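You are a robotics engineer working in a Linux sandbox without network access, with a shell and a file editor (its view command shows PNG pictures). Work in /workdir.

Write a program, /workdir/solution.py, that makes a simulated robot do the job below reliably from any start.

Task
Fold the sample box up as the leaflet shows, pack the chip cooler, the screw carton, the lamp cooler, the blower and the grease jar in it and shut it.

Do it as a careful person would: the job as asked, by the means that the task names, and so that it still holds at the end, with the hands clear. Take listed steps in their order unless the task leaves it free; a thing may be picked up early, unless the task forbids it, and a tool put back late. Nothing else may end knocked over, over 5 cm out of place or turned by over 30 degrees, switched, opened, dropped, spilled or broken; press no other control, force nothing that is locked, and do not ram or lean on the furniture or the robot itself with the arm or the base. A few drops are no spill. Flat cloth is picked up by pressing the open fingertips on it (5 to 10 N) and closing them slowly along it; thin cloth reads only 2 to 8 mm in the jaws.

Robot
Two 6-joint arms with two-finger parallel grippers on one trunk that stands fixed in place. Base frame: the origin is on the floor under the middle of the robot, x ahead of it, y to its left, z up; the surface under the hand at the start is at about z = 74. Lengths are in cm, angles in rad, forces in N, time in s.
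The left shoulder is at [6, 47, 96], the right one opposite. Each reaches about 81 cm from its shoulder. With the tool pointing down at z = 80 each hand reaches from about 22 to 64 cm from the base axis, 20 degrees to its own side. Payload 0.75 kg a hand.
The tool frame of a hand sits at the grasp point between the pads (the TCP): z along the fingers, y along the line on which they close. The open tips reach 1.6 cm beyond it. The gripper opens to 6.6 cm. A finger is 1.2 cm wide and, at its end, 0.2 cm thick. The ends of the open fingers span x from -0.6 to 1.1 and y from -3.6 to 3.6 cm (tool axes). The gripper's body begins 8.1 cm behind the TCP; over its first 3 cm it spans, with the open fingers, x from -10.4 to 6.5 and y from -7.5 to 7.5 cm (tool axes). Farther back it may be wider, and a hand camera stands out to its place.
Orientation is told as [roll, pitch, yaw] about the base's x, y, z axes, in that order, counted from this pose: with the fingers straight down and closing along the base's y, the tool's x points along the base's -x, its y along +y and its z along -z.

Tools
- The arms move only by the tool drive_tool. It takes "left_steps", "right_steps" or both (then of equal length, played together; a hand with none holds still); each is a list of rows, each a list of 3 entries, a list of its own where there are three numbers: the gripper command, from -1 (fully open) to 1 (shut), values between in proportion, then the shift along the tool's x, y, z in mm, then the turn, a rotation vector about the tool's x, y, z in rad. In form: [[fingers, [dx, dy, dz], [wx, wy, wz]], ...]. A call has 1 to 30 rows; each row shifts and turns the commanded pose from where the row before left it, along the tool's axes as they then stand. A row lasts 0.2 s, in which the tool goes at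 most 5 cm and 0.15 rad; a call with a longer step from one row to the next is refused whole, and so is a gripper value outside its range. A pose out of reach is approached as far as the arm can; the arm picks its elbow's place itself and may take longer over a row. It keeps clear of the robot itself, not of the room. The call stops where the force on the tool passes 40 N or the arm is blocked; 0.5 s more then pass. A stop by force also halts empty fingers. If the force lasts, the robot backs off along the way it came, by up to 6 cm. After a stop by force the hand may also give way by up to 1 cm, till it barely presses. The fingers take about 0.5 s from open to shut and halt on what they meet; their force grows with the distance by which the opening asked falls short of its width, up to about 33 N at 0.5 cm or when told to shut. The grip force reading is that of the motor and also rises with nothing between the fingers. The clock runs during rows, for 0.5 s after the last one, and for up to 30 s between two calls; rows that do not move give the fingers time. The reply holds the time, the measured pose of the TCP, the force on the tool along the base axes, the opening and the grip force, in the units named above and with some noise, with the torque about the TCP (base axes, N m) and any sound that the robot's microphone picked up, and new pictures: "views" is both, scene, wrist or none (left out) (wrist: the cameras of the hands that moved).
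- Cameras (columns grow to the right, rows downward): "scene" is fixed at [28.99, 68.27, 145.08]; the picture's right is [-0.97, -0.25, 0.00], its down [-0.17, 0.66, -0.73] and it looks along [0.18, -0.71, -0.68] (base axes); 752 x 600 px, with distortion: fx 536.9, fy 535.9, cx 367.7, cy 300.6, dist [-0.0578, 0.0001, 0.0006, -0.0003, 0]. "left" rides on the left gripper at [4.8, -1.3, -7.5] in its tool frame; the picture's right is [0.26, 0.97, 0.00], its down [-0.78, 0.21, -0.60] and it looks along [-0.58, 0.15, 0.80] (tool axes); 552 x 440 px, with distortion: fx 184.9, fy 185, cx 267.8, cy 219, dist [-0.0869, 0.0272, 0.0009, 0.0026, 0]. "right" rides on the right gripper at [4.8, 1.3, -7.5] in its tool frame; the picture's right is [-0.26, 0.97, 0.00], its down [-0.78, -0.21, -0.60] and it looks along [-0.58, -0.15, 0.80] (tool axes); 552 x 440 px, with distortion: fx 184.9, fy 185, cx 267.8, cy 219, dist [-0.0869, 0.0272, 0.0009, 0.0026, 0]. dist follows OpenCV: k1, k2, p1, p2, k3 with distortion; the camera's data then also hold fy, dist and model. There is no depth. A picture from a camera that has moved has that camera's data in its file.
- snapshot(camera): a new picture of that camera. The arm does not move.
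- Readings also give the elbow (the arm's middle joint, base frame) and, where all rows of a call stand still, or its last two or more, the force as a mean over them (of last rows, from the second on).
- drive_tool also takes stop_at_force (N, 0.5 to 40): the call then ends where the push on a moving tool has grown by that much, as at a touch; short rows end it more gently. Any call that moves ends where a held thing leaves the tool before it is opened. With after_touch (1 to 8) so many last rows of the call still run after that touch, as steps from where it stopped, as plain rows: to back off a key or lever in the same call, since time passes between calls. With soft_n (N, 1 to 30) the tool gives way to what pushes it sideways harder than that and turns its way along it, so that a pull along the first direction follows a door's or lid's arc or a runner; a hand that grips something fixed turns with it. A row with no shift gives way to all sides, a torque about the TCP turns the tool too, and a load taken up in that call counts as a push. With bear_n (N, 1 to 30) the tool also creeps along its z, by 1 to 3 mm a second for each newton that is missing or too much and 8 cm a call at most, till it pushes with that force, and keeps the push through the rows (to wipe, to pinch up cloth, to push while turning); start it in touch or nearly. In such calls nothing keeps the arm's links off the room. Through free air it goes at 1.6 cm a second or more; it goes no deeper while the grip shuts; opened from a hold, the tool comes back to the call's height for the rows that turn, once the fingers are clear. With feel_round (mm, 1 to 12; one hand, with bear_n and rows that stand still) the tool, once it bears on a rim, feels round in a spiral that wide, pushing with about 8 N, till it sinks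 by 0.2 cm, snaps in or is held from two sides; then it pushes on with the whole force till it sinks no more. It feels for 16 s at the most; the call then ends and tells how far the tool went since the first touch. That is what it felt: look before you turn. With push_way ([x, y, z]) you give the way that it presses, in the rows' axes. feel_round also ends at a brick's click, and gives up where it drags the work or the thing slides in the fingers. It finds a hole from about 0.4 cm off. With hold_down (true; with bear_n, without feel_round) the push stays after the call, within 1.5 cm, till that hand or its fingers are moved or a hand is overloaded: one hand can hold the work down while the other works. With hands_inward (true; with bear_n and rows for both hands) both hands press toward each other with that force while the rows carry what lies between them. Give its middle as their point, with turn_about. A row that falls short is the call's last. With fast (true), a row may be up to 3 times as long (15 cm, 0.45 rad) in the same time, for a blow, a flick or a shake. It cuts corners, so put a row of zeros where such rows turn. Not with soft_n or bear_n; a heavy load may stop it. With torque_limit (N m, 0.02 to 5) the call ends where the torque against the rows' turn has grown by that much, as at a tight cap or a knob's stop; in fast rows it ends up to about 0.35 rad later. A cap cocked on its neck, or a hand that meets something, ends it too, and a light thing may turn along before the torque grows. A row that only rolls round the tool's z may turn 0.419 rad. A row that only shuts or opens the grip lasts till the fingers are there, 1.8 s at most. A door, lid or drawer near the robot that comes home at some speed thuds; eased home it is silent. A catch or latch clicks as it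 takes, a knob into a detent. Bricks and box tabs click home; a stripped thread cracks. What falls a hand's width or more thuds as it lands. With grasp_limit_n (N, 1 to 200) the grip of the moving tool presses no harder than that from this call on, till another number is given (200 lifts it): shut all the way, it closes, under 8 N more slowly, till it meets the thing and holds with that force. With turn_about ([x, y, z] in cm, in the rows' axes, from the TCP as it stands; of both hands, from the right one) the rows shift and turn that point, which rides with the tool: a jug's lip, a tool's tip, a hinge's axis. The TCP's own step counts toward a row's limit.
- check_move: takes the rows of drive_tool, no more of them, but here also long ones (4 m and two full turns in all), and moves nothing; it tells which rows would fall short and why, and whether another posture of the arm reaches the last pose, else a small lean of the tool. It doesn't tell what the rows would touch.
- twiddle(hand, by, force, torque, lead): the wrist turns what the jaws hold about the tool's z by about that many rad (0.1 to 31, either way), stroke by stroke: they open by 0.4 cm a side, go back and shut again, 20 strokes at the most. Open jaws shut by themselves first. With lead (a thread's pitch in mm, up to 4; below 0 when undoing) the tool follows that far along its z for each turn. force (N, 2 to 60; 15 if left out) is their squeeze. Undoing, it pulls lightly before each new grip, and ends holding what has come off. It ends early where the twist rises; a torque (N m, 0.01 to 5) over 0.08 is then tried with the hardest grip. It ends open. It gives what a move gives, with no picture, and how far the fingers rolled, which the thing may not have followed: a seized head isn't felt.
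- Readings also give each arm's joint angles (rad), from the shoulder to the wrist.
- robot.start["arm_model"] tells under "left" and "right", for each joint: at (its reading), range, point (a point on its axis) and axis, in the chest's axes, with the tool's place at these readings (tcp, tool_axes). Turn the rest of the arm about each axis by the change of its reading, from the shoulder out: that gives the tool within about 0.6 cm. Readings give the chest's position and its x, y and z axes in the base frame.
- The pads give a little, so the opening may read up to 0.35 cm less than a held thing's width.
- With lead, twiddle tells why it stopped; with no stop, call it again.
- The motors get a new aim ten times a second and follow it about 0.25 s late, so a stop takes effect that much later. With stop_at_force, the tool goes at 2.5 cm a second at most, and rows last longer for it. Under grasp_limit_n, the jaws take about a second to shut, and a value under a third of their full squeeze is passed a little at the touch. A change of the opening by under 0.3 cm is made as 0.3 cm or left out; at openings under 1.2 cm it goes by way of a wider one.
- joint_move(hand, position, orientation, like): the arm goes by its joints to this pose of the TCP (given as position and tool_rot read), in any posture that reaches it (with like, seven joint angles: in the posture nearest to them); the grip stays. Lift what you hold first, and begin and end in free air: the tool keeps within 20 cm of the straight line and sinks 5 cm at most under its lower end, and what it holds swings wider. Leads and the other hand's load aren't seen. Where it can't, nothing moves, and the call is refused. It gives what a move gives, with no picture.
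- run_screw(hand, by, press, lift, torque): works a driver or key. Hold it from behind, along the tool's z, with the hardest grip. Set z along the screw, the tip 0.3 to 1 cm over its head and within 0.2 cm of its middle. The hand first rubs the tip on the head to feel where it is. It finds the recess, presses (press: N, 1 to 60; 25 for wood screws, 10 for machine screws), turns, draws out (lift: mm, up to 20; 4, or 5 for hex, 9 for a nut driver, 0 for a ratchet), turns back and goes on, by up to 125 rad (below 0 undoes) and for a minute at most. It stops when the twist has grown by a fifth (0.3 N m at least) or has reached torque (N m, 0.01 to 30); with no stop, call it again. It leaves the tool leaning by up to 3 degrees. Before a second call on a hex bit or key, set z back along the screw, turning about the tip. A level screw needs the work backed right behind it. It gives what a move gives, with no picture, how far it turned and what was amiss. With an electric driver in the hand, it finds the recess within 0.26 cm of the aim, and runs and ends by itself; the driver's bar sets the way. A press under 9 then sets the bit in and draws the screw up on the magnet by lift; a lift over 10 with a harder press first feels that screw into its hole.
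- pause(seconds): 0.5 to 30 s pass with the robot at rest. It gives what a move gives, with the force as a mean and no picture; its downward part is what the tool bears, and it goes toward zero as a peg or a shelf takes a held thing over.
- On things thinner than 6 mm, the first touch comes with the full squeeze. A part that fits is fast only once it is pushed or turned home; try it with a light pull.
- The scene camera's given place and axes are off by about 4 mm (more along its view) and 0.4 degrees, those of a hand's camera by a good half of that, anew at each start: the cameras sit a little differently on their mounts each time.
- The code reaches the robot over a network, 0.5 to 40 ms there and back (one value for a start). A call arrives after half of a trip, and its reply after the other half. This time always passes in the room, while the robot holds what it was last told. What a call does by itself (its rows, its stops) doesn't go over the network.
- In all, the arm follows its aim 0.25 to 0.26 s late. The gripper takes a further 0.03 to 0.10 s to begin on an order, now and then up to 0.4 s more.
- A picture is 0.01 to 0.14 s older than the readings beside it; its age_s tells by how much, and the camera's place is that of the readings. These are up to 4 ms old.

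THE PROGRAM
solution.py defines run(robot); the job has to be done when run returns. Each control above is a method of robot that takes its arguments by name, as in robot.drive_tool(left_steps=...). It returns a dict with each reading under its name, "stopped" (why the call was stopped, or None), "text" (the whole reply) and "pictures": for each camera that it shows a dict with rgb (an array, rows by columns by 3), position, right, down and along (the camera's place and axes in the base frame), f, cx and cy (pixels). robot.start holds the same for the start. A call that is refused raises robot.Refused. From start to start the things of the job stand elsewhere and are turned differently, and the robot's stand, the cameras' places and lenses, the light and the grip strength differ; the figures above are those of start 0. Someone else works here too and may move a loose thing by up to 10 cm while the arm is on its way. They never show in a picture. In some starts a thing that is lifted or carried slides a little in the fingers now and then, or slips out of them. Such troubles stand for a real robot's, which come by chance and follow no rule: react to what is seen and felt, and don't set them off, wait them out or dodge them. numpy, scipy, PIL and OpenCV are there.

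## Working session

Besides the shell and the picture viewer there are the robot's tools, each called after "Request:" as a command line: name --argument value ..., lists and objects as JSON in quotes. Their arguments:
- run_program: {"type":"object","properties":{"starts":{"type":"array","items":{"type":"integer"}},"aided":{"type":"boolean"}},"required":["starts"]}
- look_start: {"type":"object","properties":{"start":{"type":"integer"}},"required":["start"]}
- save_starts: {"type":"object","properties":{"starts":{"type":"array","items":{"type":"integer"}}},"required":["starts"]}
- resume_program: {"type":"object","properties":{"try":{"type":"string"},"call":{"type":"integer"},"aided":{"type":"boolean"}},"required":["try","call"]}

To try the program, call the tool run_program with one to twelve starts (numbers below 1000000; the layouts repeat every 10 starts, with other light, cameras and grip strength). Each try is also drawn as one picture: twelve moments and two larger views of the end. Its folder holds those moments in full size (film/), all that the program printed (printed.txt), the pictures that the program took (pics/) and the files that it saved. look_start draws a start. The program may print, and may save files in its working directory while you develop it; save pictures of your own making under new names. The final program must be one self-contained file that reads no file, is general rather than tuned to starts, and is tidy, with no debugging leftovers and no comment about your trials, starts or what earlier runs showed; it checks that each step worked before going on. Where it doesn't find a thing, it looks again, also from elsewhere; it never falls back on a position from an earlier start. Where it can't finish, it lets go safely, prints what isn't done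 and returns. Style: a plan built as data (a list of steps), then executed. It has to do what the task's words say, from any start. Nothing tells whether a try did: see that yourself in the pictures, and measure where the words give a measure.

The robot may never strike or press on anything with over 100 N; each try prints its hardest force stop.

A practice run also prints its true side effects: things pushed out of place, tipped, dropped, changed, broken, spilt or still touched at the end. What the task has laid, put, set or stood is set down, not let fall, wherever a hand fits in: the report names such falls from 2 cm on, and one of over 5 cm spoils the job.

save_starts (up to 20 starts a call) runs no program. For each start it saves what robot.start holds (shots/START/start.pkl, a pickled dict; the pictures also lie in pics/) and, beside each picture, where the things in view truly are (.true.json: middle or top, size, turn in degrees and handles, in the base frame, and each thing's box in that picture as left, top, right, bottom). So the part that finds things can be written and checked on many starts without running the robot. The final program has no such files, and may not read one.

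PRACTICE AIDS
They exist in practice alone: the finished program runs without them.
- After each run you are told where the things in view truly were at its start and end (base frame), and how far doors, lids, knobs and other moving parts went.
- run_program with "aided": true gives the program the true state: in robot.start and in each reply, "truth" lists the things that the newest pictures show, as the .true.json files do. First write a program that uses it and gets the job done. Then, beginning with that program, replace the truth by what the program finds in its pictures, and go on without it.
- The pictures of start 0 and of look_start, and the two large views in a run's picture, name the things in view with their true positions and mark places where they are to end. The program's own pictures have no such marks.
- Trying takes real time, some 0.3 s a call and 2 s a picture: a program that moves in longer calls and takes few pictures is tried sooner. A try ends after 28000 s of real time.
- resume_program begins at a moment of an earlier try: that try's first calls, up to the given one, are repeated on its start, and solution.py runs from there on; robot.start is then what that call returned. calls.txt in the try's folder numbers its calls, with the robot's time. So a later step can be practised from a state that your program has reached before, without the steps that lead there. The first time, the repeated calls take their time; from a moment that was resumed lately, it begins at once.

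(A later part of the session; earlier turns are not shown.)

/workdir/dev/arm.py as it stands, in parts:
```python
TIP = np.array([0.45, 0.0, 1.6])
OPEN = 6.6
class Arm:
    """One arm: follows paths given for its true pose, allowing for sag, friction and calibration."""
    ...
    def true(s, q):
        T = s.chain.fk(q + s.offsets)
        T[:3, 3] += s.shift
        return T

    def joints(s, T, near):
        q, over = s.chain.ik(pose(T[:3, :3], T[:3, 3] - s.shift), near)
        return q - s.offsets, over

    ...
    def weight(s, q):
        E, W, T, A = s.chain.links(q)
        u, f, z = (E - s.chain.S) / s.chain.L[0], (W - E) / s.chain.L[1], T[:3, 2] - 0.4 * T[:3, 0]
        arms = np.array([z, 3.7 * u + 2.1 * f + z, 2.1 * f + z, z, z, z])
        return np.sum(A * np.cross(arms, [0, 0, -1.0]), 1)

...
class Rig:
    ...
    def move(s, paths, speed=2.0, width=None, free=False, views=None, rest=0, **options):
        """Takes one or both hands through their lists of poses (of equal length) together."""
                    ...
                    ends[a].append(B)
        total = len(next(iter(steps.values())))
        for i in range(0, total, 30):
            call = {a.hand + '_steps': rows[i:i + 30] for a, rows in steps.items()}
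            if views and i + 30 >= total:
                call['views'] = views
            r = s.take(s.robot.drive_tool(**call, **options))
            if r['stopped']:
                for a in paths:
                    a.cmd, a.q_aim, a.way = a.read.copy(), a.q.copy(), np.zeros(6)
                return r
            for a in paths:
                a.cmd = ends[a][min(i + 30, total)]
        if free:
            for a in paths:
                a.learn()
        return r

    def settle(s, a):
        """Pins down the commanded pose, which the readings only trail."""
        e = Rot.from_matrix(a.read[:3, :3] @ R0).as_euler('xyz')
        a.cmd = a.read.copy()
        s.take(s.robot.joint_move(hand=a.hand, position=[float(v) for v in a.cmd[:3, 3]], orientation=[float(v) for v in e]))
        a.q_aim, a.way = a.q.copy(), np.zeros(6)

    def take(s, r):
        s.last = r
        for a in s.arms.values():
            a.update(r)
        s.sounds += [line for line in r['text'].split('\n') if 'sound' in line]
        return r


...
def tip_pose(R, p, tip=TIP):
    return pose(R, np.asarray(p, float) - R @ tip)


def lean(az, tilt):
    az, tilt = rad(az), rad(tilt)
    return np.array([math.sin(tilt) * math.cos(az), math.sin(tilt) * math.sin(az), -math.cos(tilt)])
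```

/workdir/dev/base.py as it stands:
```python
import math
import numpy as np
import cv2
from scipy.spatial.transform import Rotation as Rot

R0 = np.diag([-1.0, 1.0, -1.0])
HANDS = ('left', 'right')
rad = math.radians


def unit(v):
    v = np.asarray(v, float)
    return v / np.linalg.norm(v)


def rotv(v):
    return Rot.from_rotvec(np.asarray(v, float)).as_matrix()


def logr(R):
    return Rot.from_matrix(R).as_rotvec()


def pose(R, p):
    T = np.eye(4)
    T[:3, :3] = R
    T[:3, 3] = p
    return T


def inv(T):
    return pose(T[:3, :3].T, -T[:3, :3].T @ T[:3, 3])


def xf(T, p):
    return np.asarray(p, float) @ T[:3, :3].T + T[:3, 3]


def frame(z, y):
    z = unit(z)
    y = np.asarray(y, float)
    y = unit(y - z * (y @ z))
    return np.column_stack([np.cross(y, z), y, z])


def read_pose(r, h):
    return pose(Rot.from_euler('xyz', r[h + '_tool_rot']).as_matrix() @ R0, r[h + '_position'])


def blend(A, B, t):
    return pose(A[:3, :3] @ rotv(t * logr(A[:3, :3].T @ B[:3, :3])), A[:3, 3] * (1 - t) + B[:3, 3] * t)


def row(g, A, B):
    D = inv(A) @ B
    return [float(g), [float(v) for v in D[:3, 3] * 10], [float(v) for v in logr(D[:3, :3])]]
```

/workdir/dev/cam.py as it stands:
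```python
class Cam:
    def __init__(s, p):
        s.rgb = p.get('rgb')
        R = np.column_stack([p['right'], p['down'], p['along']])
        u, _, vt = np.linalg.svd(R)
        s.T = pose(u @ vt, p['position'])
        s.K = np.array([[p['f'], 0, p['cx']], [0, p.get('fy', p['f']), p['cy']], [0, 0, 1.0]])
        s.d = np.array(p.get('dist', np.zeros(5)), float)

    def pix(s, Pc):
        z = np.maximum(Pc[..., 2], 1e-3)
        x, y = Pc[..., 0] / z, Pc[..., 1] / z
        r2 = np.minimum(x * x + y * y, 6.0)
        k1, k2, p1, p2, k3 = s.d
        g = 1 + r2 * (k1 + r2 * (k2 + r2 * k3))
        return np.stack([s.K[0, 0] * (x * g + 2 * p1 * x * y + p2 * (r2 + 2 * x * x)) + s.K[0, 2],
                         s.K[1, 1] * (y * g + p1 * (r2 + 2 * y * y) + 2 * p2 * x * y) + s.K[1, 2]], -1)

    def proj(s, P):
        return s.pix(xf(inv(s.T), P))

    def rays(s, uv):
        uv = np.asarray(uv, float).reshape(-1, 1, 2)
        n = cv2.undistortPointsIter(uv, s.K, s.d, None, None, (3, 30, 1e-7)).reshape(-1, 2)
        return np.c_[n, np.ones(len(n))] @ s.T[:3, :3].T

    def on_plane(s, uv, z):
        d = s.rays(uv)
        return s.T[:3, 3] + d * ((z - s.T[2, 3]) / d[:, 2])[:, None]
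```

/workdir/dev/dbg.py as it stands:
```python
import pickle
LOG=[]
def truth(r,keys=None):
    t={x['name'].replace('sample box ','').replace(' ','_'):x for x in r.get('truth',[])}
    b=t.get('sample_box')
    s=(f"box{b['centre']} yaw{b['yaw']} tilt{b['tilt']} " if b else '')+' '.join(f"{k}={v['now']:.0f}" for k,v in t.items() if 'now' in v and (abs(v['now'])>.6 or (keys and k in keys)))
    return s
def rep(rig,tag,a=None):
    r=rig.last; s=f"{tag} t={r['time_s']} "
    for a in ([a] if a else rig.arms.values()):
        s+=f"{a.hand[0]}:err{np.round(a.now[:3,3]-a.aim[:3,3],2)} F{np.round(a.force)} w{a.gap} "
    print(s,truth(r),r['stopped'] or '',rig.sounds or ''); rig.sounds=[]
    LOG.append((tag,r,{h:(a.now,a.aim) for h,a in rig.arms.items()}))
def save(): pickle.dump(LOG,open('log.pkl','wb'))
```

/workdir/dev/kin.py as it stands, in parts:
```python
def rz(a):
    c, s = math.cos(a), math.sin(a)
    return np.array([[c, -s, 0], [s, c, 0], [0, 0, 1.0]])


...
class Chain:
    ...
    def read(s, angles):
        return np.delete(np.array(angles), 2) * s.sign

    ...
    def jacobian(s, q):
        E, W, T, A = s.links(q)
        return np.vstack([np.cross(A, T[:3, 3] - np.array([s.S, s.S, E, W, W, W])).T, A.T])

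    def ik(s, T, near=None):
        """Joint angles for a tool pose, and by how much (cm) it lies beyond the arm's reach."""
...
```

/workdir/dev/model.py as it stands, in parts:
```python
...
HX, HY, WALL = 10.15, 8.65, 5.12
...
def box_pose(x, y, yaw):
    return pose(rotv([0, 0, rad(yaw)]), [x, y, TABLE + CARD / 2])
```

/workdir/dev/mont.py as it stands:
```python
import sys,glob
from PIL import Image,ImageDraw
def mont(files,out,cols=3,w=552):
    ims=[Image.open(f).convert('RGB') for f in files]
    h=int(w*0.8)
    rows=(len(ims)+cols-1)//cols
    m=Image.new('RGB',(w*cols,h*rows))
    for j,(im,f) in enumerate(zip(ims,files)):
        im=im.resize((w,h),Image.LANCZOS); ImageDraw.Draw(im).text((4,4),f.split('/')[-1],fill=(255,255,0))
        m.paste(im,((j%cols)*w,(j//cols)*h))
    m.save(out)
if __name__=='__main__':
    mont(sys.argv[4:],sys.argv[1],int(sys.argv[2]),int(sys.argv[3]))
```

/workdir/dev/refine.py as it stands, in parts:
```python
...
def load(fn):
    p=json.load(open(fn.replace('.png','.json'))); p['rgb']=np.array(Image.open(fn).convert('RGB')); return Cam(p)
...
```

Request:
run_program --starts '[0]' --aided true

```text
start 0: the program ran to its end; ended at 86 s after 30 calls; force stops 0; side effects: sample box is still touched; picture: runs/008_start0/film.png
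truly, at the start (base frame, cm): sample box middle [41.3, 3.5, 74.1], turned 4.0 degrees; chip cooler middle [34.8, -24.4, 75.2], turned -83.0 degrees; sample box inside top [41.3, 3.7, 74.3], turned 4.0 degrees; screw carton middle [39.9, -33.1, 75.1], turned -101.0 degrees; lamp cooler middle [47.6, -24.3, 75.2], turned -84.0 degrees; blower middle [55.8, -20.5, 75.0], turned -103.0 degrees; grease jar middle [53.2, -37.1, 75.4], turned -64.0 degrees; sample box left side middle [28.6, 2.6, 74.1], turned to 0.0 degrees (shut 90.0, open 0.0); sample box front wall middle [42.1, -7.7, 74.1], turned to -0.0 degrees (shut 90.0, open 0.0); sample box left front ear middle [29.4, -8.6, 74.1], turned to -0.0 degrees (shut 90.0, open 0.0); sample box back wall middle [40.6, 14.7, 74.1], turned to -0.0 degrees (shut 90.0, open 0.0); sample box left back ear middle [27.9, 13.8, 74.1], turned to 0.0 degrees (shut 90.0, open 0.0); sample box wall top middle [42.3, -10.6, 74.1], turned to -0.0 degrees (shut 90.0, open 0.0); sample box inner wall middle [42.5, -13.4, 74.1], turned to -0.0 degrees (shut 90.0, open 0.0); sample box right side middle [54.0, 4.4, 74.1], turned to 0.0 degrees (shut 90.0, open 0.0); sample box right front ear middle [54.8, -6.9, 74.1], turned to -0.0 degrees (shut 90.0, open 0.0)
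truly, at the end (base frame, cm): sample box middle [41.4, 3.6, 74.1], turned 4.0 degrees; chip cooler middle [34.8, -24.4, 75.2], turned -83.0 degrees; sample box inside top [41.4, 3.7, 74.3], turned 4.0 degrees; lamp cooler middle [47.6, -24.3, 75.2], turned -84.0 degrees; blower middle [55.8, -20.5, 75.0], turned -103.0 degrees; grease jar middle [53.2, -37.1, 75.4], turned -64.0 degrees; sample box front wall middle [42.1, -7.6, 74.1], turned to 0.0 degrees (shut 90.0, open 0.0); sample box right side middle [54.1, 4.4, 74.1], turned to 0.0 degrees (shut 90.0, open 0.0); sample box left side middle [28.7, 2.7, 74.1], turned to 0.0 degrees (shut 90.0, open 0.0); sample box wall top middle [42.3, -10.5, 74.1], turned to -0.0 degrees (shut 90.0, open 0.0); sample box right back ear middle [53.3, 15.6, 74.1], turned to 0.0 degrees (shut 90.0, open 0.0); sample box back wall middle [40.6, 14.8, 74.1], turned to 0.0 degrees (shut 90.0, open 0.0); sample box left front ear middle [29.5, -8.5, 74.2], turned to -0.0 degrees (shut 90.0, open 0.0); sample box inner wall middle [42.5, -13.3, 74.1], turned to 0.0 degrees (shut 90.0, open 0.0); sample box right front ear middle [54.8, -6.8, 74.2], turned to -0.0 degrees (shut 90.0, open 0.0); sample box left back ear middle [28.0, 13.9, 74.2], turned to 0.0 degrees (shut 90.0, open 0.0)
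truly, parts that move: sample box left side turns from 90 (shut) to 0 (open) degrees: 0 at the start, 0 to 0 on the way, 0 at the end; sample box front wall turns from 90 (shut) to 0 (open) degrees: -0 at the start, -0 to -0 on the way, 0 at the end; sample box left front ear turns from 90 (shut) to 0 (open) degrees: -0 at the start, -0 to -0 on the way, -0 at the end; sample box back wall turns from 90 (shut) to 0 (open) degrees: -0 at the start, -0 to -0 on the way, 0 at the end; sample box left back ear turns from 90 (shut) to 0 (open) degrees: 0 at the start, 0 to 0 on the way, 0 at the end; sample box wall top turns from 90 (shut) to 0 (open) degrees: -0 at the start, -0 to -0 on the way, -0 at the end; sample box inner wall turns from 90 (shut) to 0 (open) degrees: -0 at the start, -0 to -0 on the way, 0 at the end; sample box right side turns from 90 (shut) to 0 (open) degrees: 0 at the start, 0 to 0 on the way, 0 at the end
hold t=9.7 r:err[0.13 0.38 0.83] F[-10. -12.  12.] w0.0  box[41.3, 3.5, 74.1] yaw4.0 tilt0   
down t=12.4 l:err[-0.13 -0.09  5.41] F[ 1. -1.  6.] w0.0  box[41.3, 3.5, 74.1] yaw4.0 tilt0   
under t=13.9 l:err[-0.44  0.41  5.  ] F[-6.  9.  6.] w0.0  box[41.3, 3.5, 74.1] yaw4.0 tilt0   
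a20 t=15.6 l:err[-0.34  0.76  4.79] F[ 0. -1. -8.] w0.0  box[41.3, 3.5, 74.1] yaw4.0 tilt0   
rel t=16.8 l:err[-0.31  0.48  4.97] F[-2.  9.  5.] w0.0  box[41.3, 3.5, 74.1] yaw4.0 tilt0   
a45 t=19.3 l:err[-0.17  0.22  5.18] F[-2.  1. -8.] w0.0  box[41.3, 3.5, 74.1] yaw4.0 tilt0   
rel t=20.8 l:err[-0.32  0.58  5.02] F[ 2. -2.  5.] w0.0  box[41.3, 3.5, 74.1] yaw4.0 tilt0   
a90 t=25.2 l:err[-0.05  0.1   5.52] F[-3.  4. -6.] w0.0  box[41.3, 3.5, 74.1] yaw4.0 tilt0   
rel t=27.1 l:err[-0.25  0.63  5.  ] F[ 2. -3.  5.] w0.0  box[41.3, 3.5, 74.1] yaw4.0 tilt0   
a120 t=31.4 l:err[-0.22  0.38  4.94] F[-7.  9.  3.] w0.0  box[41.4, 3.5, 74.1] yaw4.0 tilt0   
rel t=33.4 l:err[-0.28  0.56  4.88] F[ 2. -2.  4.] w0.0  box[41.4, 3.5, 74.1] yaw4.0 tilt0   
a150 t=37.7 l:err[-0.16  0.43  5.03] F[-6.  9.  4.] w0.0  box[41.4, 3.5, 74.1] yaw4.0 tilt0   
rel t=39.7 l:err[-0.    0.34  5.15] F[  7. -11.  -6.] w0.0  box[41.4, 3.5, 74.1] yaw4.0 tilt0   
rel t=41.2 l:err[-0.16  0.44  4.96] F[ 1. -3.  6.] w0.0  box[41.4, 3.5, 74.1] yaw4.0 tilt0   
wait t=56.7 l:err[-0.39  0.54  4.65] F[-0.  2.  3.] w0.0  box[41.4, 3.6, 74.1] yaw4.0 tilt0   
wait t=72.2 l:err[-0.44  0.57  4.53] F[-1.  1.  2.] w0.0  box[41.4, 3.6, 74.1] yaw4.0 tilt0   
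over t=79.0 l:err[-0.23  0.64  4.57] F[ 5. -3.  5.] w6.56  box[41.4, 3.6, 74.1] yaw4.0 tilt0   
down t=80.3 l:err[-0.08  0.48  4.69] F[-12.   9.   3.] w6.56  box[41.4, 3.6, 74.1] yaw4.0 tilt0   
push t=81.6 l:err[0.12 0.31 4.97] F[ 22. -14.  -5.] w6.56  box[41.4, 3.6, 74.1] yaw4.0 tilt0   
z0.3 t=82.4 l:err[0.09 0.34 4.95] F[ 22. -14.  -4.] w6.56  box[41.4, 3.6, 74.1] yaw4.0 tilt0   
z0.6 t=83.1 l:err[0.21 0.28 4.97] F[ 20. -13.  -5.] w6.56  box[41.4, 3.6, 74.1] yaw4.0 tilt0   
z1.0 t=84.0 l:err[0.2  0.3  4.94] F[ 17. -11.  -5.] w6.56  box[41.4, 3.6, 74.1] yaw4.0 tilt0   
z1.6 t=85.0 l:err[0.13 0.28 4.98] F[ 21. -14.  -4.] w6.56  box[41.4, 3.6, 74.1] yaw4.0 tilt0   
z2.2 t=86.1 l:err[0.12 0.32 4.99] F[ 21. -14.  -4.] w6.56  box[41.4, 3.6, 74.1] yaw4.0 tilt0
```

```bash
cd /workdir/dev; cat > an4.py <<'E'
import pickle
L=pickle.load(open('../runs/008_start0/log.pkl','rb'))
print(L[1][1]['text'])
E
python3 an4.py; head -12 ../runs/008_start0/calls.txt
```

```text
time_s: 12.4
left_position: [23.66, 5.91, 79.93]
left_tool_rot: [0.29, -0.438, -1.503]
left_force: [0.6, -0.9, 5.7]
left_torque: [0.28, 0.01, 0.16]
left_grip_width: 0.0
left_grip_force: 25.9
left_joint angles: [1.241, 0.403, 0.0, 2.094, -0.859, 0.229, 0.604]
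left_elbow: [11.58, 30.7, 121.32]
left hand out of reach, approached as far as the arm can: row 11 (row 11: the arm would meet the robot's body; short by 1.5 cm and 0.0 rad)
right_position: [39.94, 1.58, 76.25]
right_tool_rot: [-0.005, -0.626, 1.298]
right_force: [-8.1, -9.6, 11.1]
right_torque: [-0.18, 0.2, 0.18]
right_grip_width: 0.0
right_grip_force: 26.2
right_joint angles: [0.883, 0.812, 0.0, 1.484, 0.747, 0.347, -1.059]
right_elbow: [22.4, -27.01, 112.3]
left joints allow a turn about the tool's z of: [0.0, -0.175]
chest position: [-0.0, -0.0, 96.0]
chest axes: [[1.0, 0.0, 0.0001], [0.0, 1.0, 0.0001], [-0.0001, -0.0001, 1.0]]
1 0.8 s joint_move
2 1.5 s joint_move
3 6.4 s drive_tool
4 8.1 s drive_tool
5 9.7 s drive_tool
6 12.4 s drive_tool
7 13.9 s drive_tool
8 15.6 s drive_tool
9 16.8 s drive_tool
10 19.3 s drive_tool
11 20.8 s drive_tool
12 25.2 s drive_tool
```

```bash
cd /workdir/dev && cat > e5.py <<'E'
def run(robot):
    rig=Rig(robot); L,R=rig.left,rig.right
    rig.settle(L); rig.settle(R)
    c=Cam(robot.start['pictures']['scene'])
    C=c.T[:3,3]; v=unit(c.T[:3,2]-.25*c.T[:3,0]+.15*c.T[:3,1])
    z=unit(np.cross(v,[0,0,1.]))*-1; 
    if z[0]<0: z=-z
    p=C+v*36+z*7
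    print(p,z)
    R1=frame(z,v)
    rig.move({L:pose(frame(lean(0,40),[0,1,0]),[42,35,112])},free=True)
    for w in (OPEN,0):
      for a in ((0,45,90,135,180) if w else (180,90,0)):
        T=pose(R1@rz(rad(a)),p); print(L.chain.ik(T)[0].round(2))
        rig.move({L:T},width=w,free=True,views='both',rest=2); rep(rig,f'r{a}',L)
    # how close may the hands come to the stand
    rig.move({L:pose(frame(lean(-90,10),[1,0,0]),[34,8,90])},free=True)
    for z,y in [(lean(-90,0),[1,0,0]),(lean(-90,0),[0,1,0]),(lean(-90,25),[1,0,0])]:
      for zz in (74,78,82):
        A=pose(frame(z,y),[34,8,zz]); 
        r=robot.check_move(left_steps=[row(1,L.cmd,A),row(1,A,pose(A[:3,:3],[14,8,zz]))]); print(z.round(2),y,zz,r['text'])
    save()
E
cat base.py kin.py cam.py model.py arm.py dbg.py e5.py > ../solution.py
```

```text
(no output)
```

Request:
run_program --starts '[0]'

```text
start 0: the program ran to its end; ended at 29 s after 21 calls; force stops 0; side effects: none; picture: runs/009_start0/film.png
truly, at the start (base frame, cm): sample box middle [41.3, 3.5, 74.1], turned 4.0 degrees; chip cooler middle [34.8, -24.4, 75.2], turned -83.0 degrees; sample box inside top [41.3, 3.7, 74.3], turned 4.0 degrees; screw carton middle [39.9, -33.1, 75.1], turned -101.0 degrees; lamp cooler middle [47.6, -24.3, 75.2], turned -84.0 degrees; blower middle [55.8, -20.5, 75.0], turned -103.0 degrees; grease jar middle [53.2, -37.1, 75.4], turned -64.0 degrees; sample box left side middle [28.6, 2.6, 74.1], turned to 0.0 degrees (shut 90.0, open 0.0); sample box front wall middle [42.1, -7.7, 74.1], turned to -0.0 degrees (shut 90.0, open 0.0); sample box left front ear middle [29.4, -8.6, 74.1], turned to -0.0 degrees (shut 90.0, open 0.0); sample box back wall middle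 [40.6, 14.7, 74.1], turned to -0.0 degrees (shut 90.0, open 0.0); sample box left back ear middle [27.9, 13.8, 74.1], turned to 0.0 degrees (shut 90.0, open 0.0); sample box wall top middle [42.3, -10.6, 74.1], turned to -0.0 degrees (shut 90.0, open 0.0); sample box inner wall middle [42.5, -13.4, 74.1], turned to -0.0 degrees (shut 90.0, open 0.0); sample box right side middle [54.0, 4.4, 74.1], turned to 0.0 degrees (shut 90.0, open 0.0); sample box right front ear middle [54.8, -6.9, 74.1], turned to -0.0 degrees (shut 90.0, open 0.0)
truly, at the end (base frame, cm): sample box middle [41.3, 3.5, 74.1], turned 4.0 degrees; chip cooler middle [34.8, -24.4, 75.2], turned -83.0 degrees; sample box inside top [41.3, 3.7, 74.3], turned 4.0 degrees; screw carton middle [39.9, -33.1, 75.1], turned -101.0 degrees; lamp cooler middle [47.6, -24.3, 75.2], turned -84.0 degrees; blower middle [55.8, -20.5, 75.0], turned -103.0 degrees; grease jar middle [53.2, -37.1, 75.4], turned -64.0 degrees; sample box inner wall middle [42.5, -13.4, 74.1], turned to -0.0 degrees (shut 90.0, open 0.0); sample box wall top middle [42.3, -10.6, 74.1], turned to -0.0 degrees (shut 90.0, open 0.0); sample box lid flap middle [39.1, 35.6, 74.1], turned to 0.0 degrees (shut 90.0, open 0.0); sample box left front ear middle [29.4, -8.6, 74.1], turned to -0.0 degrees (shut 90.0, open 0.0); sample box front wall middle [42.1, -7.7, 74.1], turned to -0.0 degrees (shut 90.0, open 0.0)
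truly, parts that move: sample box left side turns from 90 (shut) to 0 (open) degrees: 0 at the start, 0 to 0 on the way, 0 at the end; sample box front wall turns from 90 (shut) to 0 (open) degrees: -0 at the start, -0 to -0 on the way, -0 at the end; sample box left front ear turns from 90 (shut) to 0 (open) degrees: -0 at the start, -0 to -0 on the way, -0 at the end; sample box back wall turns from 90 (shut) to 0 (open) degrees: -0 at the start, -0 to -0 on the way, -0 at the end; sample box left back ear turns from 90 (shut) to 0 (open) degrees: 0 at the start, 0 to 0 on the way, 0 at the end; sample box wall top turns from 90 (shut) to 0 (open) degrees: -0 at the start, -0 to -0 on the way, -0 at the end; sample box inner wall turns from 90 (shut) to 0 (open) degrees: -0 at the start, -0 to -0 on the way, -0 at the end; sample box right side turns from 90 (shut) to 0 (open) degrees: 0 at the start, 0 to 0 on the way, 0 at the end
:err[-2.77 -7.76 -2.25] F[0. 1. 4.] w6.6    
[-0.2  -0.26  2.12  1.83  0.87  2.82]
r45 t=11.9 l:err[-2.82 -7.61 -2.56] F[-1.  3.  1.] w6.6    
[-0.2  -0.26  2.12  1.83  0.87 -2.67]
r90 t=14.4 l:err[-2.84 -7.66 -2.57] F[-0.  4.  2.] w6.6    
[-0.2  -0.26  2.12  1.83  0.87 -1.89]
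r135 t=17.0 l:err[-2.8  -7.83 -2.67] F[-0. -2.  2.] w6.6    
[-0.2  -0.26  2.12  1.83  0.87 -1.1 ]
r180 t=19.5 l:err[-2.8  -7.89 -2.68] F[-1.  1.  1.] w6.6    
[-0.2  -0.26  2.12  1.83  0.87 -1.1 ]
r180 t=20.6 l:err[-2.81 -7.87 -2.73] F[0. 0. 1.] w0.0    
[-0.2  -0.26  2.12  1.83  0.87 -2.67]
r90 t=24.6 l:err[-2.84 -7.92 -2.85] F[-3.  4.  1.] w0.0    
[-0.2  -0.26  2.12  1.83  0.87  2.04]
r0 t=28.5 l:err[-2.85 -7.98 -3.15] F[-4. -0. -1.] w0.0    
[ 0. -0. -1.] [1, 0, 0] 74 left hand would fall short: row 1 (row 1: joint 6 at its end (1 is at the shoulder); short by 14.6 cm and 0.157 rad; another posture of the arm reaches the last pose)
[ 0. -0. -1.] [1, 0, 0] 78 left hand would fall short: row 1 (row 1: joint 6 at its end (1 is at the shoulder); short by 10.5 cm and 0.157 rad; another posture of the arm reaches the last pose)
[ 0. -0. -1.] [1, 0, 0] 82 left hand would fall short: row 1 (row 1: joint 6 at its end (1 is at the shoulder); short by 5.8 cm and 0.122 rad; another posture of the arm reaches the last pose)
[ 0. -0. -1.] [0, 1, 0] 74 left hand would fall short: row 1 (row 1: joint 6 at its end (1 is at the shoulder); short by 15.0 cm and 1.536 rad; another posture of the arm reaches the last pose)
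[ 0. -0. -1.] [0, 1, 0] 78 left hand would fall short: row 1, 2 (row 1: joint 6 at its end (1 is at the shoulder); short by 10.9 cm and 1.501 rad; another posture of the arm reaches the last pose)
[ 0. -0. -1.] [0, 1, 0] 82 left hand would fall short: row 1, 2 (row 1: joint 6 at its end (1 is at the shoulder); short by 7.2 cm and 1.501 rad; another posture of the arm reaches the last pose)
[ 0.   -0.42 -0.91] [1, 0, 0] 74 left hand would fall short: row 1, 2 (row 1: joint 6 at its end (1 is at the shoulder); short by 14.6 cm and 0.244 rad; another posture of the arm reaches the last pose)
[ 0.   -0.42 -0.91] [1, 0, 0] 78 left hand would fall short: row 1 (row 1: joint 6 at its end (1 is at the shoulder); short by 10.6 cm and 0.244 rad; another posture of the arm reaches the last pose)
[ 0.   -0.42 -0.91] [1, 0, 0] 82 left hand would fall short: row 1 (row 1: joint 6 at its end (1 is at the shoulder); short by 6.7 cm and 0.244 rad; another posture of the arm reaches the last pose)
```

```bash
cd /workdir/runs/009_start0/pics; python3 /workdir/dev/mont.py /tmp/a.png 4 450 $(ls *_scene.png | sed -n 2,9p); head -4 ../printed.txt
```

```text
[ 48.46620369  53.48295413 117.7483194 ] [ 0.80738328  0.59002733 -0.        ]
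[-0.2  -0.26  2.12  1.83  0.87  2.04]
r0 t=9.3 l:err[-2.77 -7.76 -2.25] F[0. 1. 4.] w6.6    
[-0.2  -0.26  2.12  1.83  0.87  2.82]
```

View /tmp/a.png

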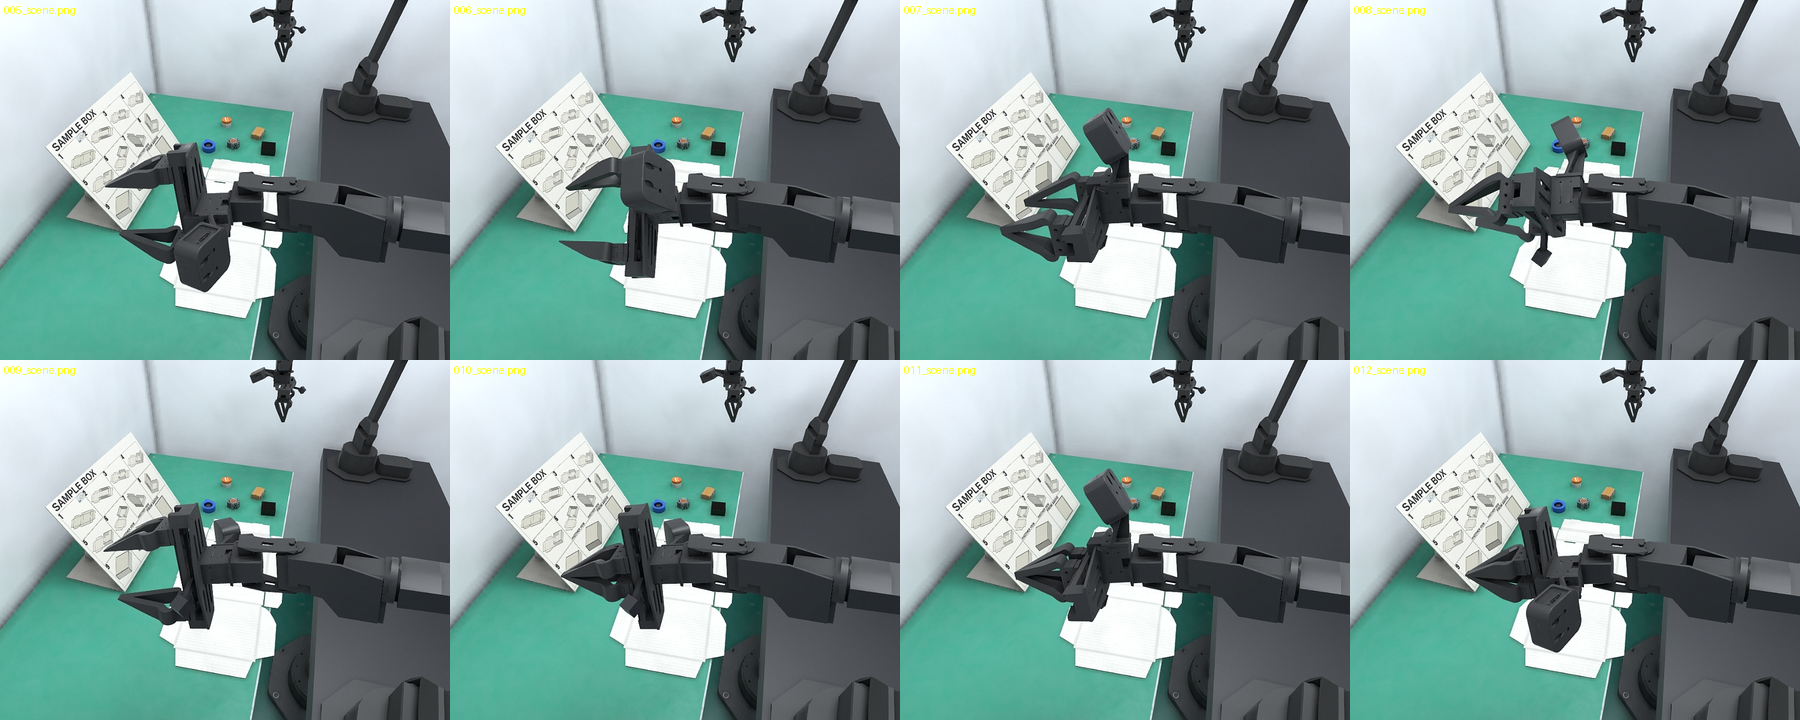

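```bash
cd /workdir/dev; cat > an5.py <<'E'
for f in ['base','kin','cam']: exec(open(f+'.py').read())
import pickle
L=pickle.load(open('../runs/009_start0/log.pkl','rb'))
S=36; out=[]
for k,ax in ((1,1),(3,0)):
    r=L[k][1]; c=Cam(r['pictures']['scene']); T=read_pose(r,'left')
    print(xf(inv(T),c.T[:3,3]))
    zs=np.arange(3,-22,-1/S); us=np.arange(-12.5,9,1/S)
    Z,U=np.meshgrid(zs,us); G=np.zeros(Z.shape+(3,)); G[...,2]=Z; G[...,ax]=U
    uv=c.proj(xf(T,G)).astype(np.float32); im=cv2.remap(c.rgb,uv[...,0],uv[...,1],cv2.INTER_CUBIC)
    im=(255*(im/255.)**.6).astype(np.uint8)
    for z in range(2,-22,-2): cv2.line(im,(int((3-z)*S),0),(int((3-z)*S),2000),(255,0,0),1); cv2.putText(im,str(z),(int((3-z)*S),12),0,.45,(255,0,0))
    for u in range(-12,9,2): cv2.line(im,(0,int((u+12.5)*S)),(2000,int((u+12.5)*S)),(0,0,255),1); cv2.putText(im,str(u),(0,int((u+12.5)*S)),0,.45,(0,0,255))
    out.append(im)
cv2.imwrite('/tmp/a.png',np.hstack(out)[...,::-1])
E
python3 an5.py
```

```text
[-35.52593126   7.00501133 -19.01488165]
[  6.73637945  35.88031735 -18.89737598]
```

View /tmp/a.png

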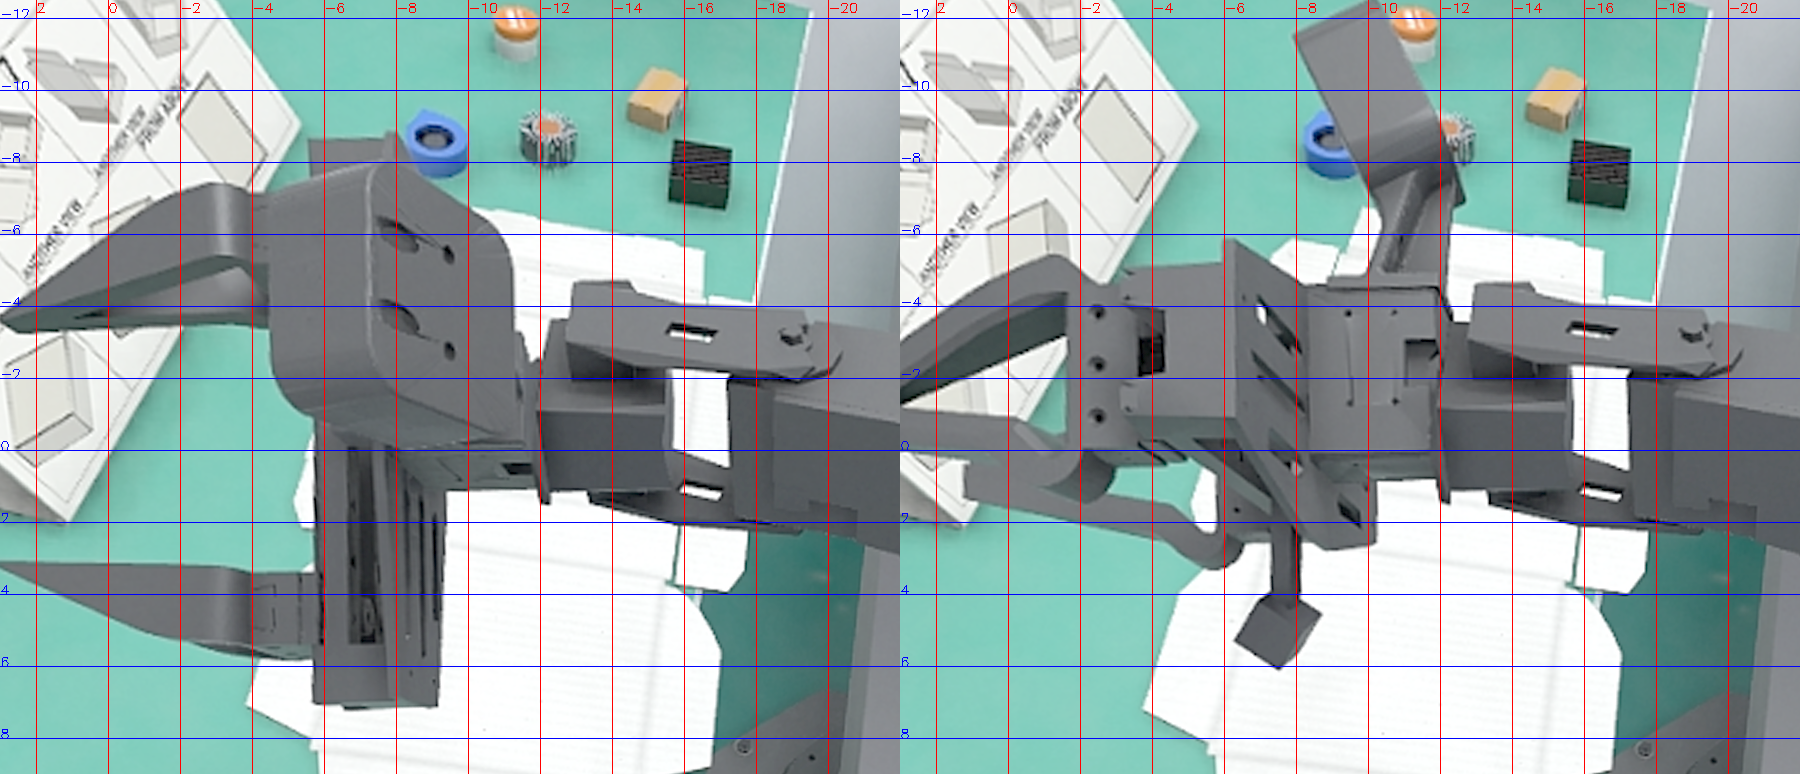

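```bash
cd /workdir/dev && python3 - <<'E'
s=open('arm.py').read()
s=s.replace('''    def settle(s, a):''','''    def travel(s, goals, **options):
        """Moves through free air by the joints, which keeps the wrist's posture in hand."""
        paths = {}
        for a, T in goals.items():
            q = a.joints(T, None)[0]
            paths[a] = [a.true(a.q_aim + (q - a.q_aim) * t) for t in np.linspace(0, 1, 1 + 12)[1:]]
        return s.move(paths, **{'speed': 3.0, 'free': True, **options})

    def settle(s, a):''')
s=s.replace('''            for a in paths:
                a.cmd = ends[a][min(i + 30, total)]
''','''            for a in paths:
                a.cmd = ends[a][min(i + 30, total)]
                short = [v for k, v in r.items() if k.startswith(a.hand + ' hand out of reach')]
                if short:
                    print('SHORT', short)
                    s.settle(a)
                    return r
''')
open('arm.py','w').write(s)
E
cat > e4.py <<'E'
def run(robot):
    rig=Rig(robot); L,R=rig.left,rig.right
    rig.settle(L); rig.settle(R)
    L.shift=np.array([.3,.55,-.3]); R.shift=np.array([.55,-.25,-.3])
    B=box_pose(41.3,3.5,4); Rb=B[:3,:3]
    def P(a,p,z,y,tip=TIP):
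        w=xf(B,p); return tip_pose(Rb@frame(z,y),w,tip)
    hold=lambda z,y=0:P(R,[0,y,z],lean(60,35),[-1,.57,0])
    zf=lean(-90,25); g=lambda x,z:P(L,[x,3,z],zf,[1,0,-.3],np.array([.9,3.3,1.6]))
    rig.travel({L:g(16.5,12),R:hold(12)},width={L:OPEN,R:0})
    rig.move({R:hold(1.5)},free=True)
    rig.move({R:hold(-1)},speed=.5); rep(rig,'hold',R)
    rig.move({L:g(16.2,1.5)},free=True); rep(rig,'over',L); print(L.q,R.q)
    rig.move({L:g(16.2,0)},speed=.4,views='both'); rep(rig,'down',L)
    rig.move({L:g(14.9,0)},speed=.4,views='both'); rep(rig,'push',L)
    for x,z in [(14.8,.3),(14.7,.6),(14.5,1.0),(14.1,1.6),(13.5,2.2)]:
        rig.move({L:g(x,z)},speed=.4,views='both'); rep(rig,f'z{z}',L)
    def arc(a,r=4.0): return g(HX+r*np.cos(rad(a))+.15*np.sin(rad(a)),r*np.sin(rad(a))-.15*np.cos(rad(a)))
    last=35
    for a in (45,90,120):
        rig.move({L:[arc(b) for b in np.arange(last,a+1,5)]},speed=.6,views='both'); rep(rig,f'a{a}',L)
        last=max(20,a-60)
        rig.move({L:[arc(b) for b in np.arange(a,last-1,-10)]},speed=.8,views='both'); rep(rig,f'rel',L)
    for i in range(2):
        rig.take(robot.pause(seconds=15)); rep(rig,'wait',L)
    save()
E
cat base.py kin.py cam.py model.py arm.py dbg.py e4.py > ../solution.py
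```

```text
(no output)
```

Request:
run_program --starts '[0]' --aided true

```text
start 0: the program ran to its end; ended at 64 s after 21 calls; force stops 0; side effects: sample box is still touched; picture: runs/010_start0/film.png
truly, at the start (base frame, cm): sample box middle [41.3, 3.5, 74.1], turned 4.0 degrees; chip cooler middle [34.8, -24.4, 75.2], turned -83.0 degrees; sample box inside top [41.3, 3.7, 74.3], turned 4.0 degrees; screw carton middle [39.9, -33.1, 75.1], turned -101.0 degrees; lamp cooler middle [47.6, -24.3, 75.2], turned -84.0 degrees; blower middle [55.8, -20.5, 75.0], turned -103.0 degrees; grease jar middle [53.2, -37.1, 75.4], turned -64.0 degrees; sample box left side middle [28.6, 2.6, 74.1], turned to 0.0 degrees (shut 90.0, open 0.0); sample box front wall middle [42.1, -7.7, 74.1], turned to -0.0 degrees (shut 90.0, open 0.0); sample box left front ear middle [29.4, -8.6, 74.1], turned to -0.0 degrees (shut 90.0, open 0.0); sample box back wall middle [40.6, 14.7, 74.1], turned to -0.0 degrees (shut 90.0, open 0.0); sample box left back ear middle [27.9, 13.8, 74.1], turned to 0.0 degrees (shut 90.0, open 0.0); sample box wall top middle [42.3, -10.6, 74.1], turned to -0.0 degrees (shut 90.0, open 0.0); sample box inner wall middle [42.5, -13.4, 74.1], turned to -0.0 degrees (shut 90.0, open 0.0); sample box right side middle [54.0, 4.4, 74.1], turned to 0.0 degrees (shut 90.0, open 0.0); sample box right front ear middle [54.8, -6.9, 74.1], turned to -0.0 degrees (shut 90.0, open 0.0)
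truly, at the end (base frame, cm): sample box middle [41.3, 3.7, 74.1], turned 5.0 degrees; chip cooler middle [34.8, -24.4, 75.2], turned -83.0 degrees; sample box inside top [41.3, 3.9, 74.3], turned 5.0 degrees; screw carton middle [39.9, -33.1, 75.1], turned -101.0 degrees; lamp cooler middle [47.6, -24.3, 75.2], turned -84.0 degrees; blower middle [55.8, -20.5, 75.0], turned -103.0 degrees; grease jar middle [53.2, -37.1, 75.4], turned -64.0 degrees; sample box right side middle [54.0, 4.7, 74.2], turned to 0.4 degrees (shut 90.0, open 0.0); sample box right back ear middle [53.1, 15.9, 74.2], turned to 0.0 degrees (shut 90.0, open 0.0); sample box front wall middle [42.2, -7.5, 74.2], turned to 0.0 degrees (shut 90.0, open 0.0); sample box back wall middle [40.4, 14.9, 74.1], turned to 0.0 degrees (shut 90.0, open 0.0); sample box left side middle [28.6, 2.7, 74.2], turned to 0.0 degrees (shut 90.0, open 0.0); sample box wall top middle [42.4, -10.3, 74.2], turned to -0.0 degrees (shut 90.0, open 0.0); sample box right front ear middle [54.8, -6.5, 74.2], turned to -0.0 degrees (shut 90.0, open 0.0); sample box inner wall middle [42.6, -13.2, 74.2], turned to -0.0 degrees (shut 90.0, open 0.0); sample box left front ear middle [29.5, -8.5, 74.2], turned to 0.0 degrees (shut 90.0, open 0.0)
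truly, parts that move: sample box left side turns from 90 (shut) to 0 (open) degrees: 0 at the start, 0 to 0 on the way, 0 at the end; sample box front wall turns from 90 (shut) to 0 (open) degrees: -0 at the start, -0 to -0 on the way, 0 at the end; sample box left front ear turns from 90 (shut) to 0 (open) degrees: -0 at the start, -0 to -0 on the way, 0 at the end; sample box back wall turns from 90 (shut) to 0 (open) degrees: -0 at the start, -0 to -0 on the way, 0 at the end; sample box left back ear turns from 90 (shut) to 0 (open) degrees: 0 at the start, 0 to 0 on the way, 0 at the end; sample box wall top turns from 90 (shut) to 0 (open) degrees: -0 at the start, -0 to -0 on the way, -0 at the end; sample box inner wall turns from 90 (shut) to 0 (open) degrees: -0 at the start, -0 to -0 on the way, -0 at the end; sample box right side turns from 90 (shut) to 0 (open) degrees: 0 at the start, 0 to 4 on the way, 0.4 at the end
hold t=10.2 r:err[0.29 0.52 1.34] F[-11. -14.  15.] w0.0  box[41.4, 3.6, 74.1] yaw4.0 tilt0   
over t=11.9 l:err[-0.03 -0.02 -0.17] F[-2.  1.  4.] w6.6  box[41.4, 3.6, 74.1] yaw4.0 tilt0   
[-0.59933807  1.05088421  0.85291873 -0.40387153  1.00427002  0.95447925] [ 0.93745724  0.85342243  1.39657889  0.373122    0.27979871 -0.5118779 ]
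down t=13.2 l:err[ 0.01 -0.15  0.03] F[-19.  13.   5.] w6.6  box[41.4, 3.6, 74.1] yaw4.0 tilt0   
push t=14.5 l:err[0.56 0.42 0.22] F[ 25. -14.  -8.] w6.6  box[41.3, 3.6, 74.1] yaw4.0 tilt0 right_side=3  
z0.3 t=15.2 l:err[ 0.67  0.46 -0.01] F[ 25. -14.  -8.] w6.6  box[41.3, 3.6, 74.1] yaw4.0 tilt0 right_side=4  
z0.6 t=16.0 l:err[ 0.57  0.45 -0.  ] F[ 20. -12.  -8.] w6.6  box[41.2, 3.7, 74.1] yaw5.0 tilt0   
z1.0 t=16.9 l:err[ 0.09  0.04 -0.05] F[ 19. -13.  -6.] w6.6  box[41.2, 3.7, 74.1] yaw5.0 tilt0   
z1.6 t=17.8 l:err[0.03 0.06 0.02] F[ 20. -13.  -7.] w6.6  box[41.2, 3.7, 74.1] yaw5.0 tilt0   
z2.2 t=19.0 l:err[ 0.04  0.03 -0.08] F[ 17. -12.  -6.] w6.6  box[41.2, 3.7, 74.1] yaw5.0 tilt0   
a45 t=20.1 l:err[ 0.05 -0.01 -0.16] F[ 20. -14.  -6.] w6.6  box[41.2, 3.7, 74.1] yaw5.0 tilt0   
rel t=21.2 l:err[ 0.   -0.19  0.02] F[-18.  14.   3.] w6.6  box[41.2, 3.7, 74.1] yaw5.0 tilt0   
a90 t=24.8 l:err[-0.02  0.09 -0.05] F[ 17. -12.  -4.] w6.6  box[41.2, 3.7, 74.1] yaw5.0 tilt0   
rel t=26.7 l:err[-0.07  0.07  0.03] F[-19.  13.   3.] w6.6  box[41.2, 3.7, 74.1] yaw5.0 tilt0   
a120 t=31.1 l:err[0.02 0.11 0.01] F[ 16. -12.  -6.] w6.6  box[41.2, 3.7, 74.1] yaw5.0 tilt0   
rel t=33.0 l:err[0.01 0.16 0.01] F[-17.  12.   2.] w6.6  box[41.2, 3.7, 74.1] yaw5.0 tilt0   
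wait t=48.5 l:err[ 0.19  0.15 -0.03] F[-6.  4.  2.] w6.6  box[41.3, 3.7, 74.1] yaw5.0 tilt0   
wait t=64.0 l:err[ 0.19  0.18 -0.2 ] F[-3.  2.  2.] w6.6  box[41.3, 3.7, 74.1] yaw5.0 tilt0
```

```bash
cd /workdir/dev && cat > an6.py <<'E'
for f in ['base','kin','cam','model','arm']: exec(open(f+'.py').read())
import pickle
np.set_printoptions(precision=2,suppress=True,linewidth=200)
st,LOG=pickle.load(open('../runs/005_start0/log.pkl','rb'))
for h in HANDS:
    a=Arm(st,h); c=a.chain; X=[];Y=[];G=[]
    for k,(tag,cmd,r) in enumerate(LOG[3:]):
        if r['stopped']: break
        qm=c.ik(read_pose(r,h),c.read(r[h+'_joint angles']))[0]; qc=c.ik(cmd[h],qm)[0]
        J=c.jacobian(qm); J[:3]/=100
        Y.append(J.T@np.r_[r[h+'_force'],r[h+'_torque']]); X.append(qm-qc); G.append(a.weight(qm))
    X,Y,G=map(np.array,(X,Y,G))
    for j in range(6):
        A=np.c_[X[:,j],G[:,j],np.ones(len(X))]; o=np.linalg.lstsq(A,Y[:,j],rcond=None)[0]
        print(h,j,o,'res',(A@o-Y[:,j]).std().round(2),'sd',Y[:,j].std().round(2))
E
python3 an6.py
```

```text
left 0 [80.42  0.    0.06] res 0.32 sd 0.41
left 1 [62.66 -0.36  0.55] res 1.7 sd 2.08
left 2 [346.49  -0.12  -1.7 ] res 1.49 sd 3.36
left 3 [ 9.05 -0.3  -0.02] res 0.15 sd 0.16
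left 4 [-96.95   1.14  -0.25] res 1.74 sd 1.84
left 5 [ 1.72 -0.85  0.01] res 0.06 sd 0.07
right 0 [27.9  -0.    0.01] res 0.38 sd 0.39
right 1 [10.86  0.36 -1.16] res 1.13 sd 1.18
right 2 [352.95   1.77  -6.16] res 1.64 sd 3.64
right 3 [10.45 -0.24  0.02] res 0.18 sd 0.2
right 4 [-131.86    2.51   -1.62] res 1.79 sd 1.97
right 5 [ 1.07 -1.12 -0.01] res 0.07 sd 0.07
```

```bash
cd /workdir/dev && cat > an6.py <<'E'
for f in ['base','kin','cam','model','arm']: exec(open(f+'.py').read())
import pickle
np.set_printoptions(precision=2,suppress=True,linewidth=200)
st,LOG=pickle.load(open('../runs/005_start0/log.pkl','rb'))
for h in HANDS:
  for mode in (0,1,2):
    a=Arm(st,h); c=a.chain; X=[];Y=[]
    for k,(tag,cmd,r) in enumerate(LOG[3:]):
        if r['stopped']: break
        qm=c.ik(read_pose(r,h),c.read(r[h+'_joint angles']))[0]; qc=c.ik(cmd[h],qm)[0]
        J=c.jacobian(qm); J[:3]/=100
        M=[np.linalg.pinv(J[:3].T),np.linalg.inv(J.T)[:3],np.c_[np.linalg.inv(J[:3,:3].T),np.zeros((3,3))]][mode]
        X.append(np.c_[M*(qm-qc),M*a.weight(qm)]); Y.append(r[h+'_force'])
    X=np.vstack(X);Y=np.hstack(Y); o=np.linalg.lstsq(X,Y,rcond=None)[0]
    print(h,mode,o,(X@o-Y).std().round(2),Y.std().round(2))
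E
python3 an6.py
```

```text
left 0 [ 95.68 101.15 414.28 130.66 140.71  -0.     0.    -0.4   -1.03  -3.64  -0.43  -0.  ] 2.92 7.33
left 1 [ 71.39 121.55 144.42  -9.03  52.69  -1.88  -0.    -0.41  -0.13   0.85   0.63   0.6 ] 2.51 7.33
left 2 [ 80.54  88.86 234.19   0.     0.     0.     0.    -0.35  -0.54   0.     0.     0.  ] 3.2 7.33
right 0 [ 52.39  89.89 445.38 110.48 168.47   0.     0.    -0.25  -1.33  -2.25   1.91  -0.  ] 3.03 7.03
right 1 [ 30.7  119.28 159.88  -5.96 -14.68   2.93   0.    -0.45  -0.24  -0.23   0.14   0.92] 2.57 7.03
right 2 [ 32.32  64.94 248.94   0.     0.     0.     0.    -0.21  -0.54   0.     0.     0.  ] 3.51 7.03
```

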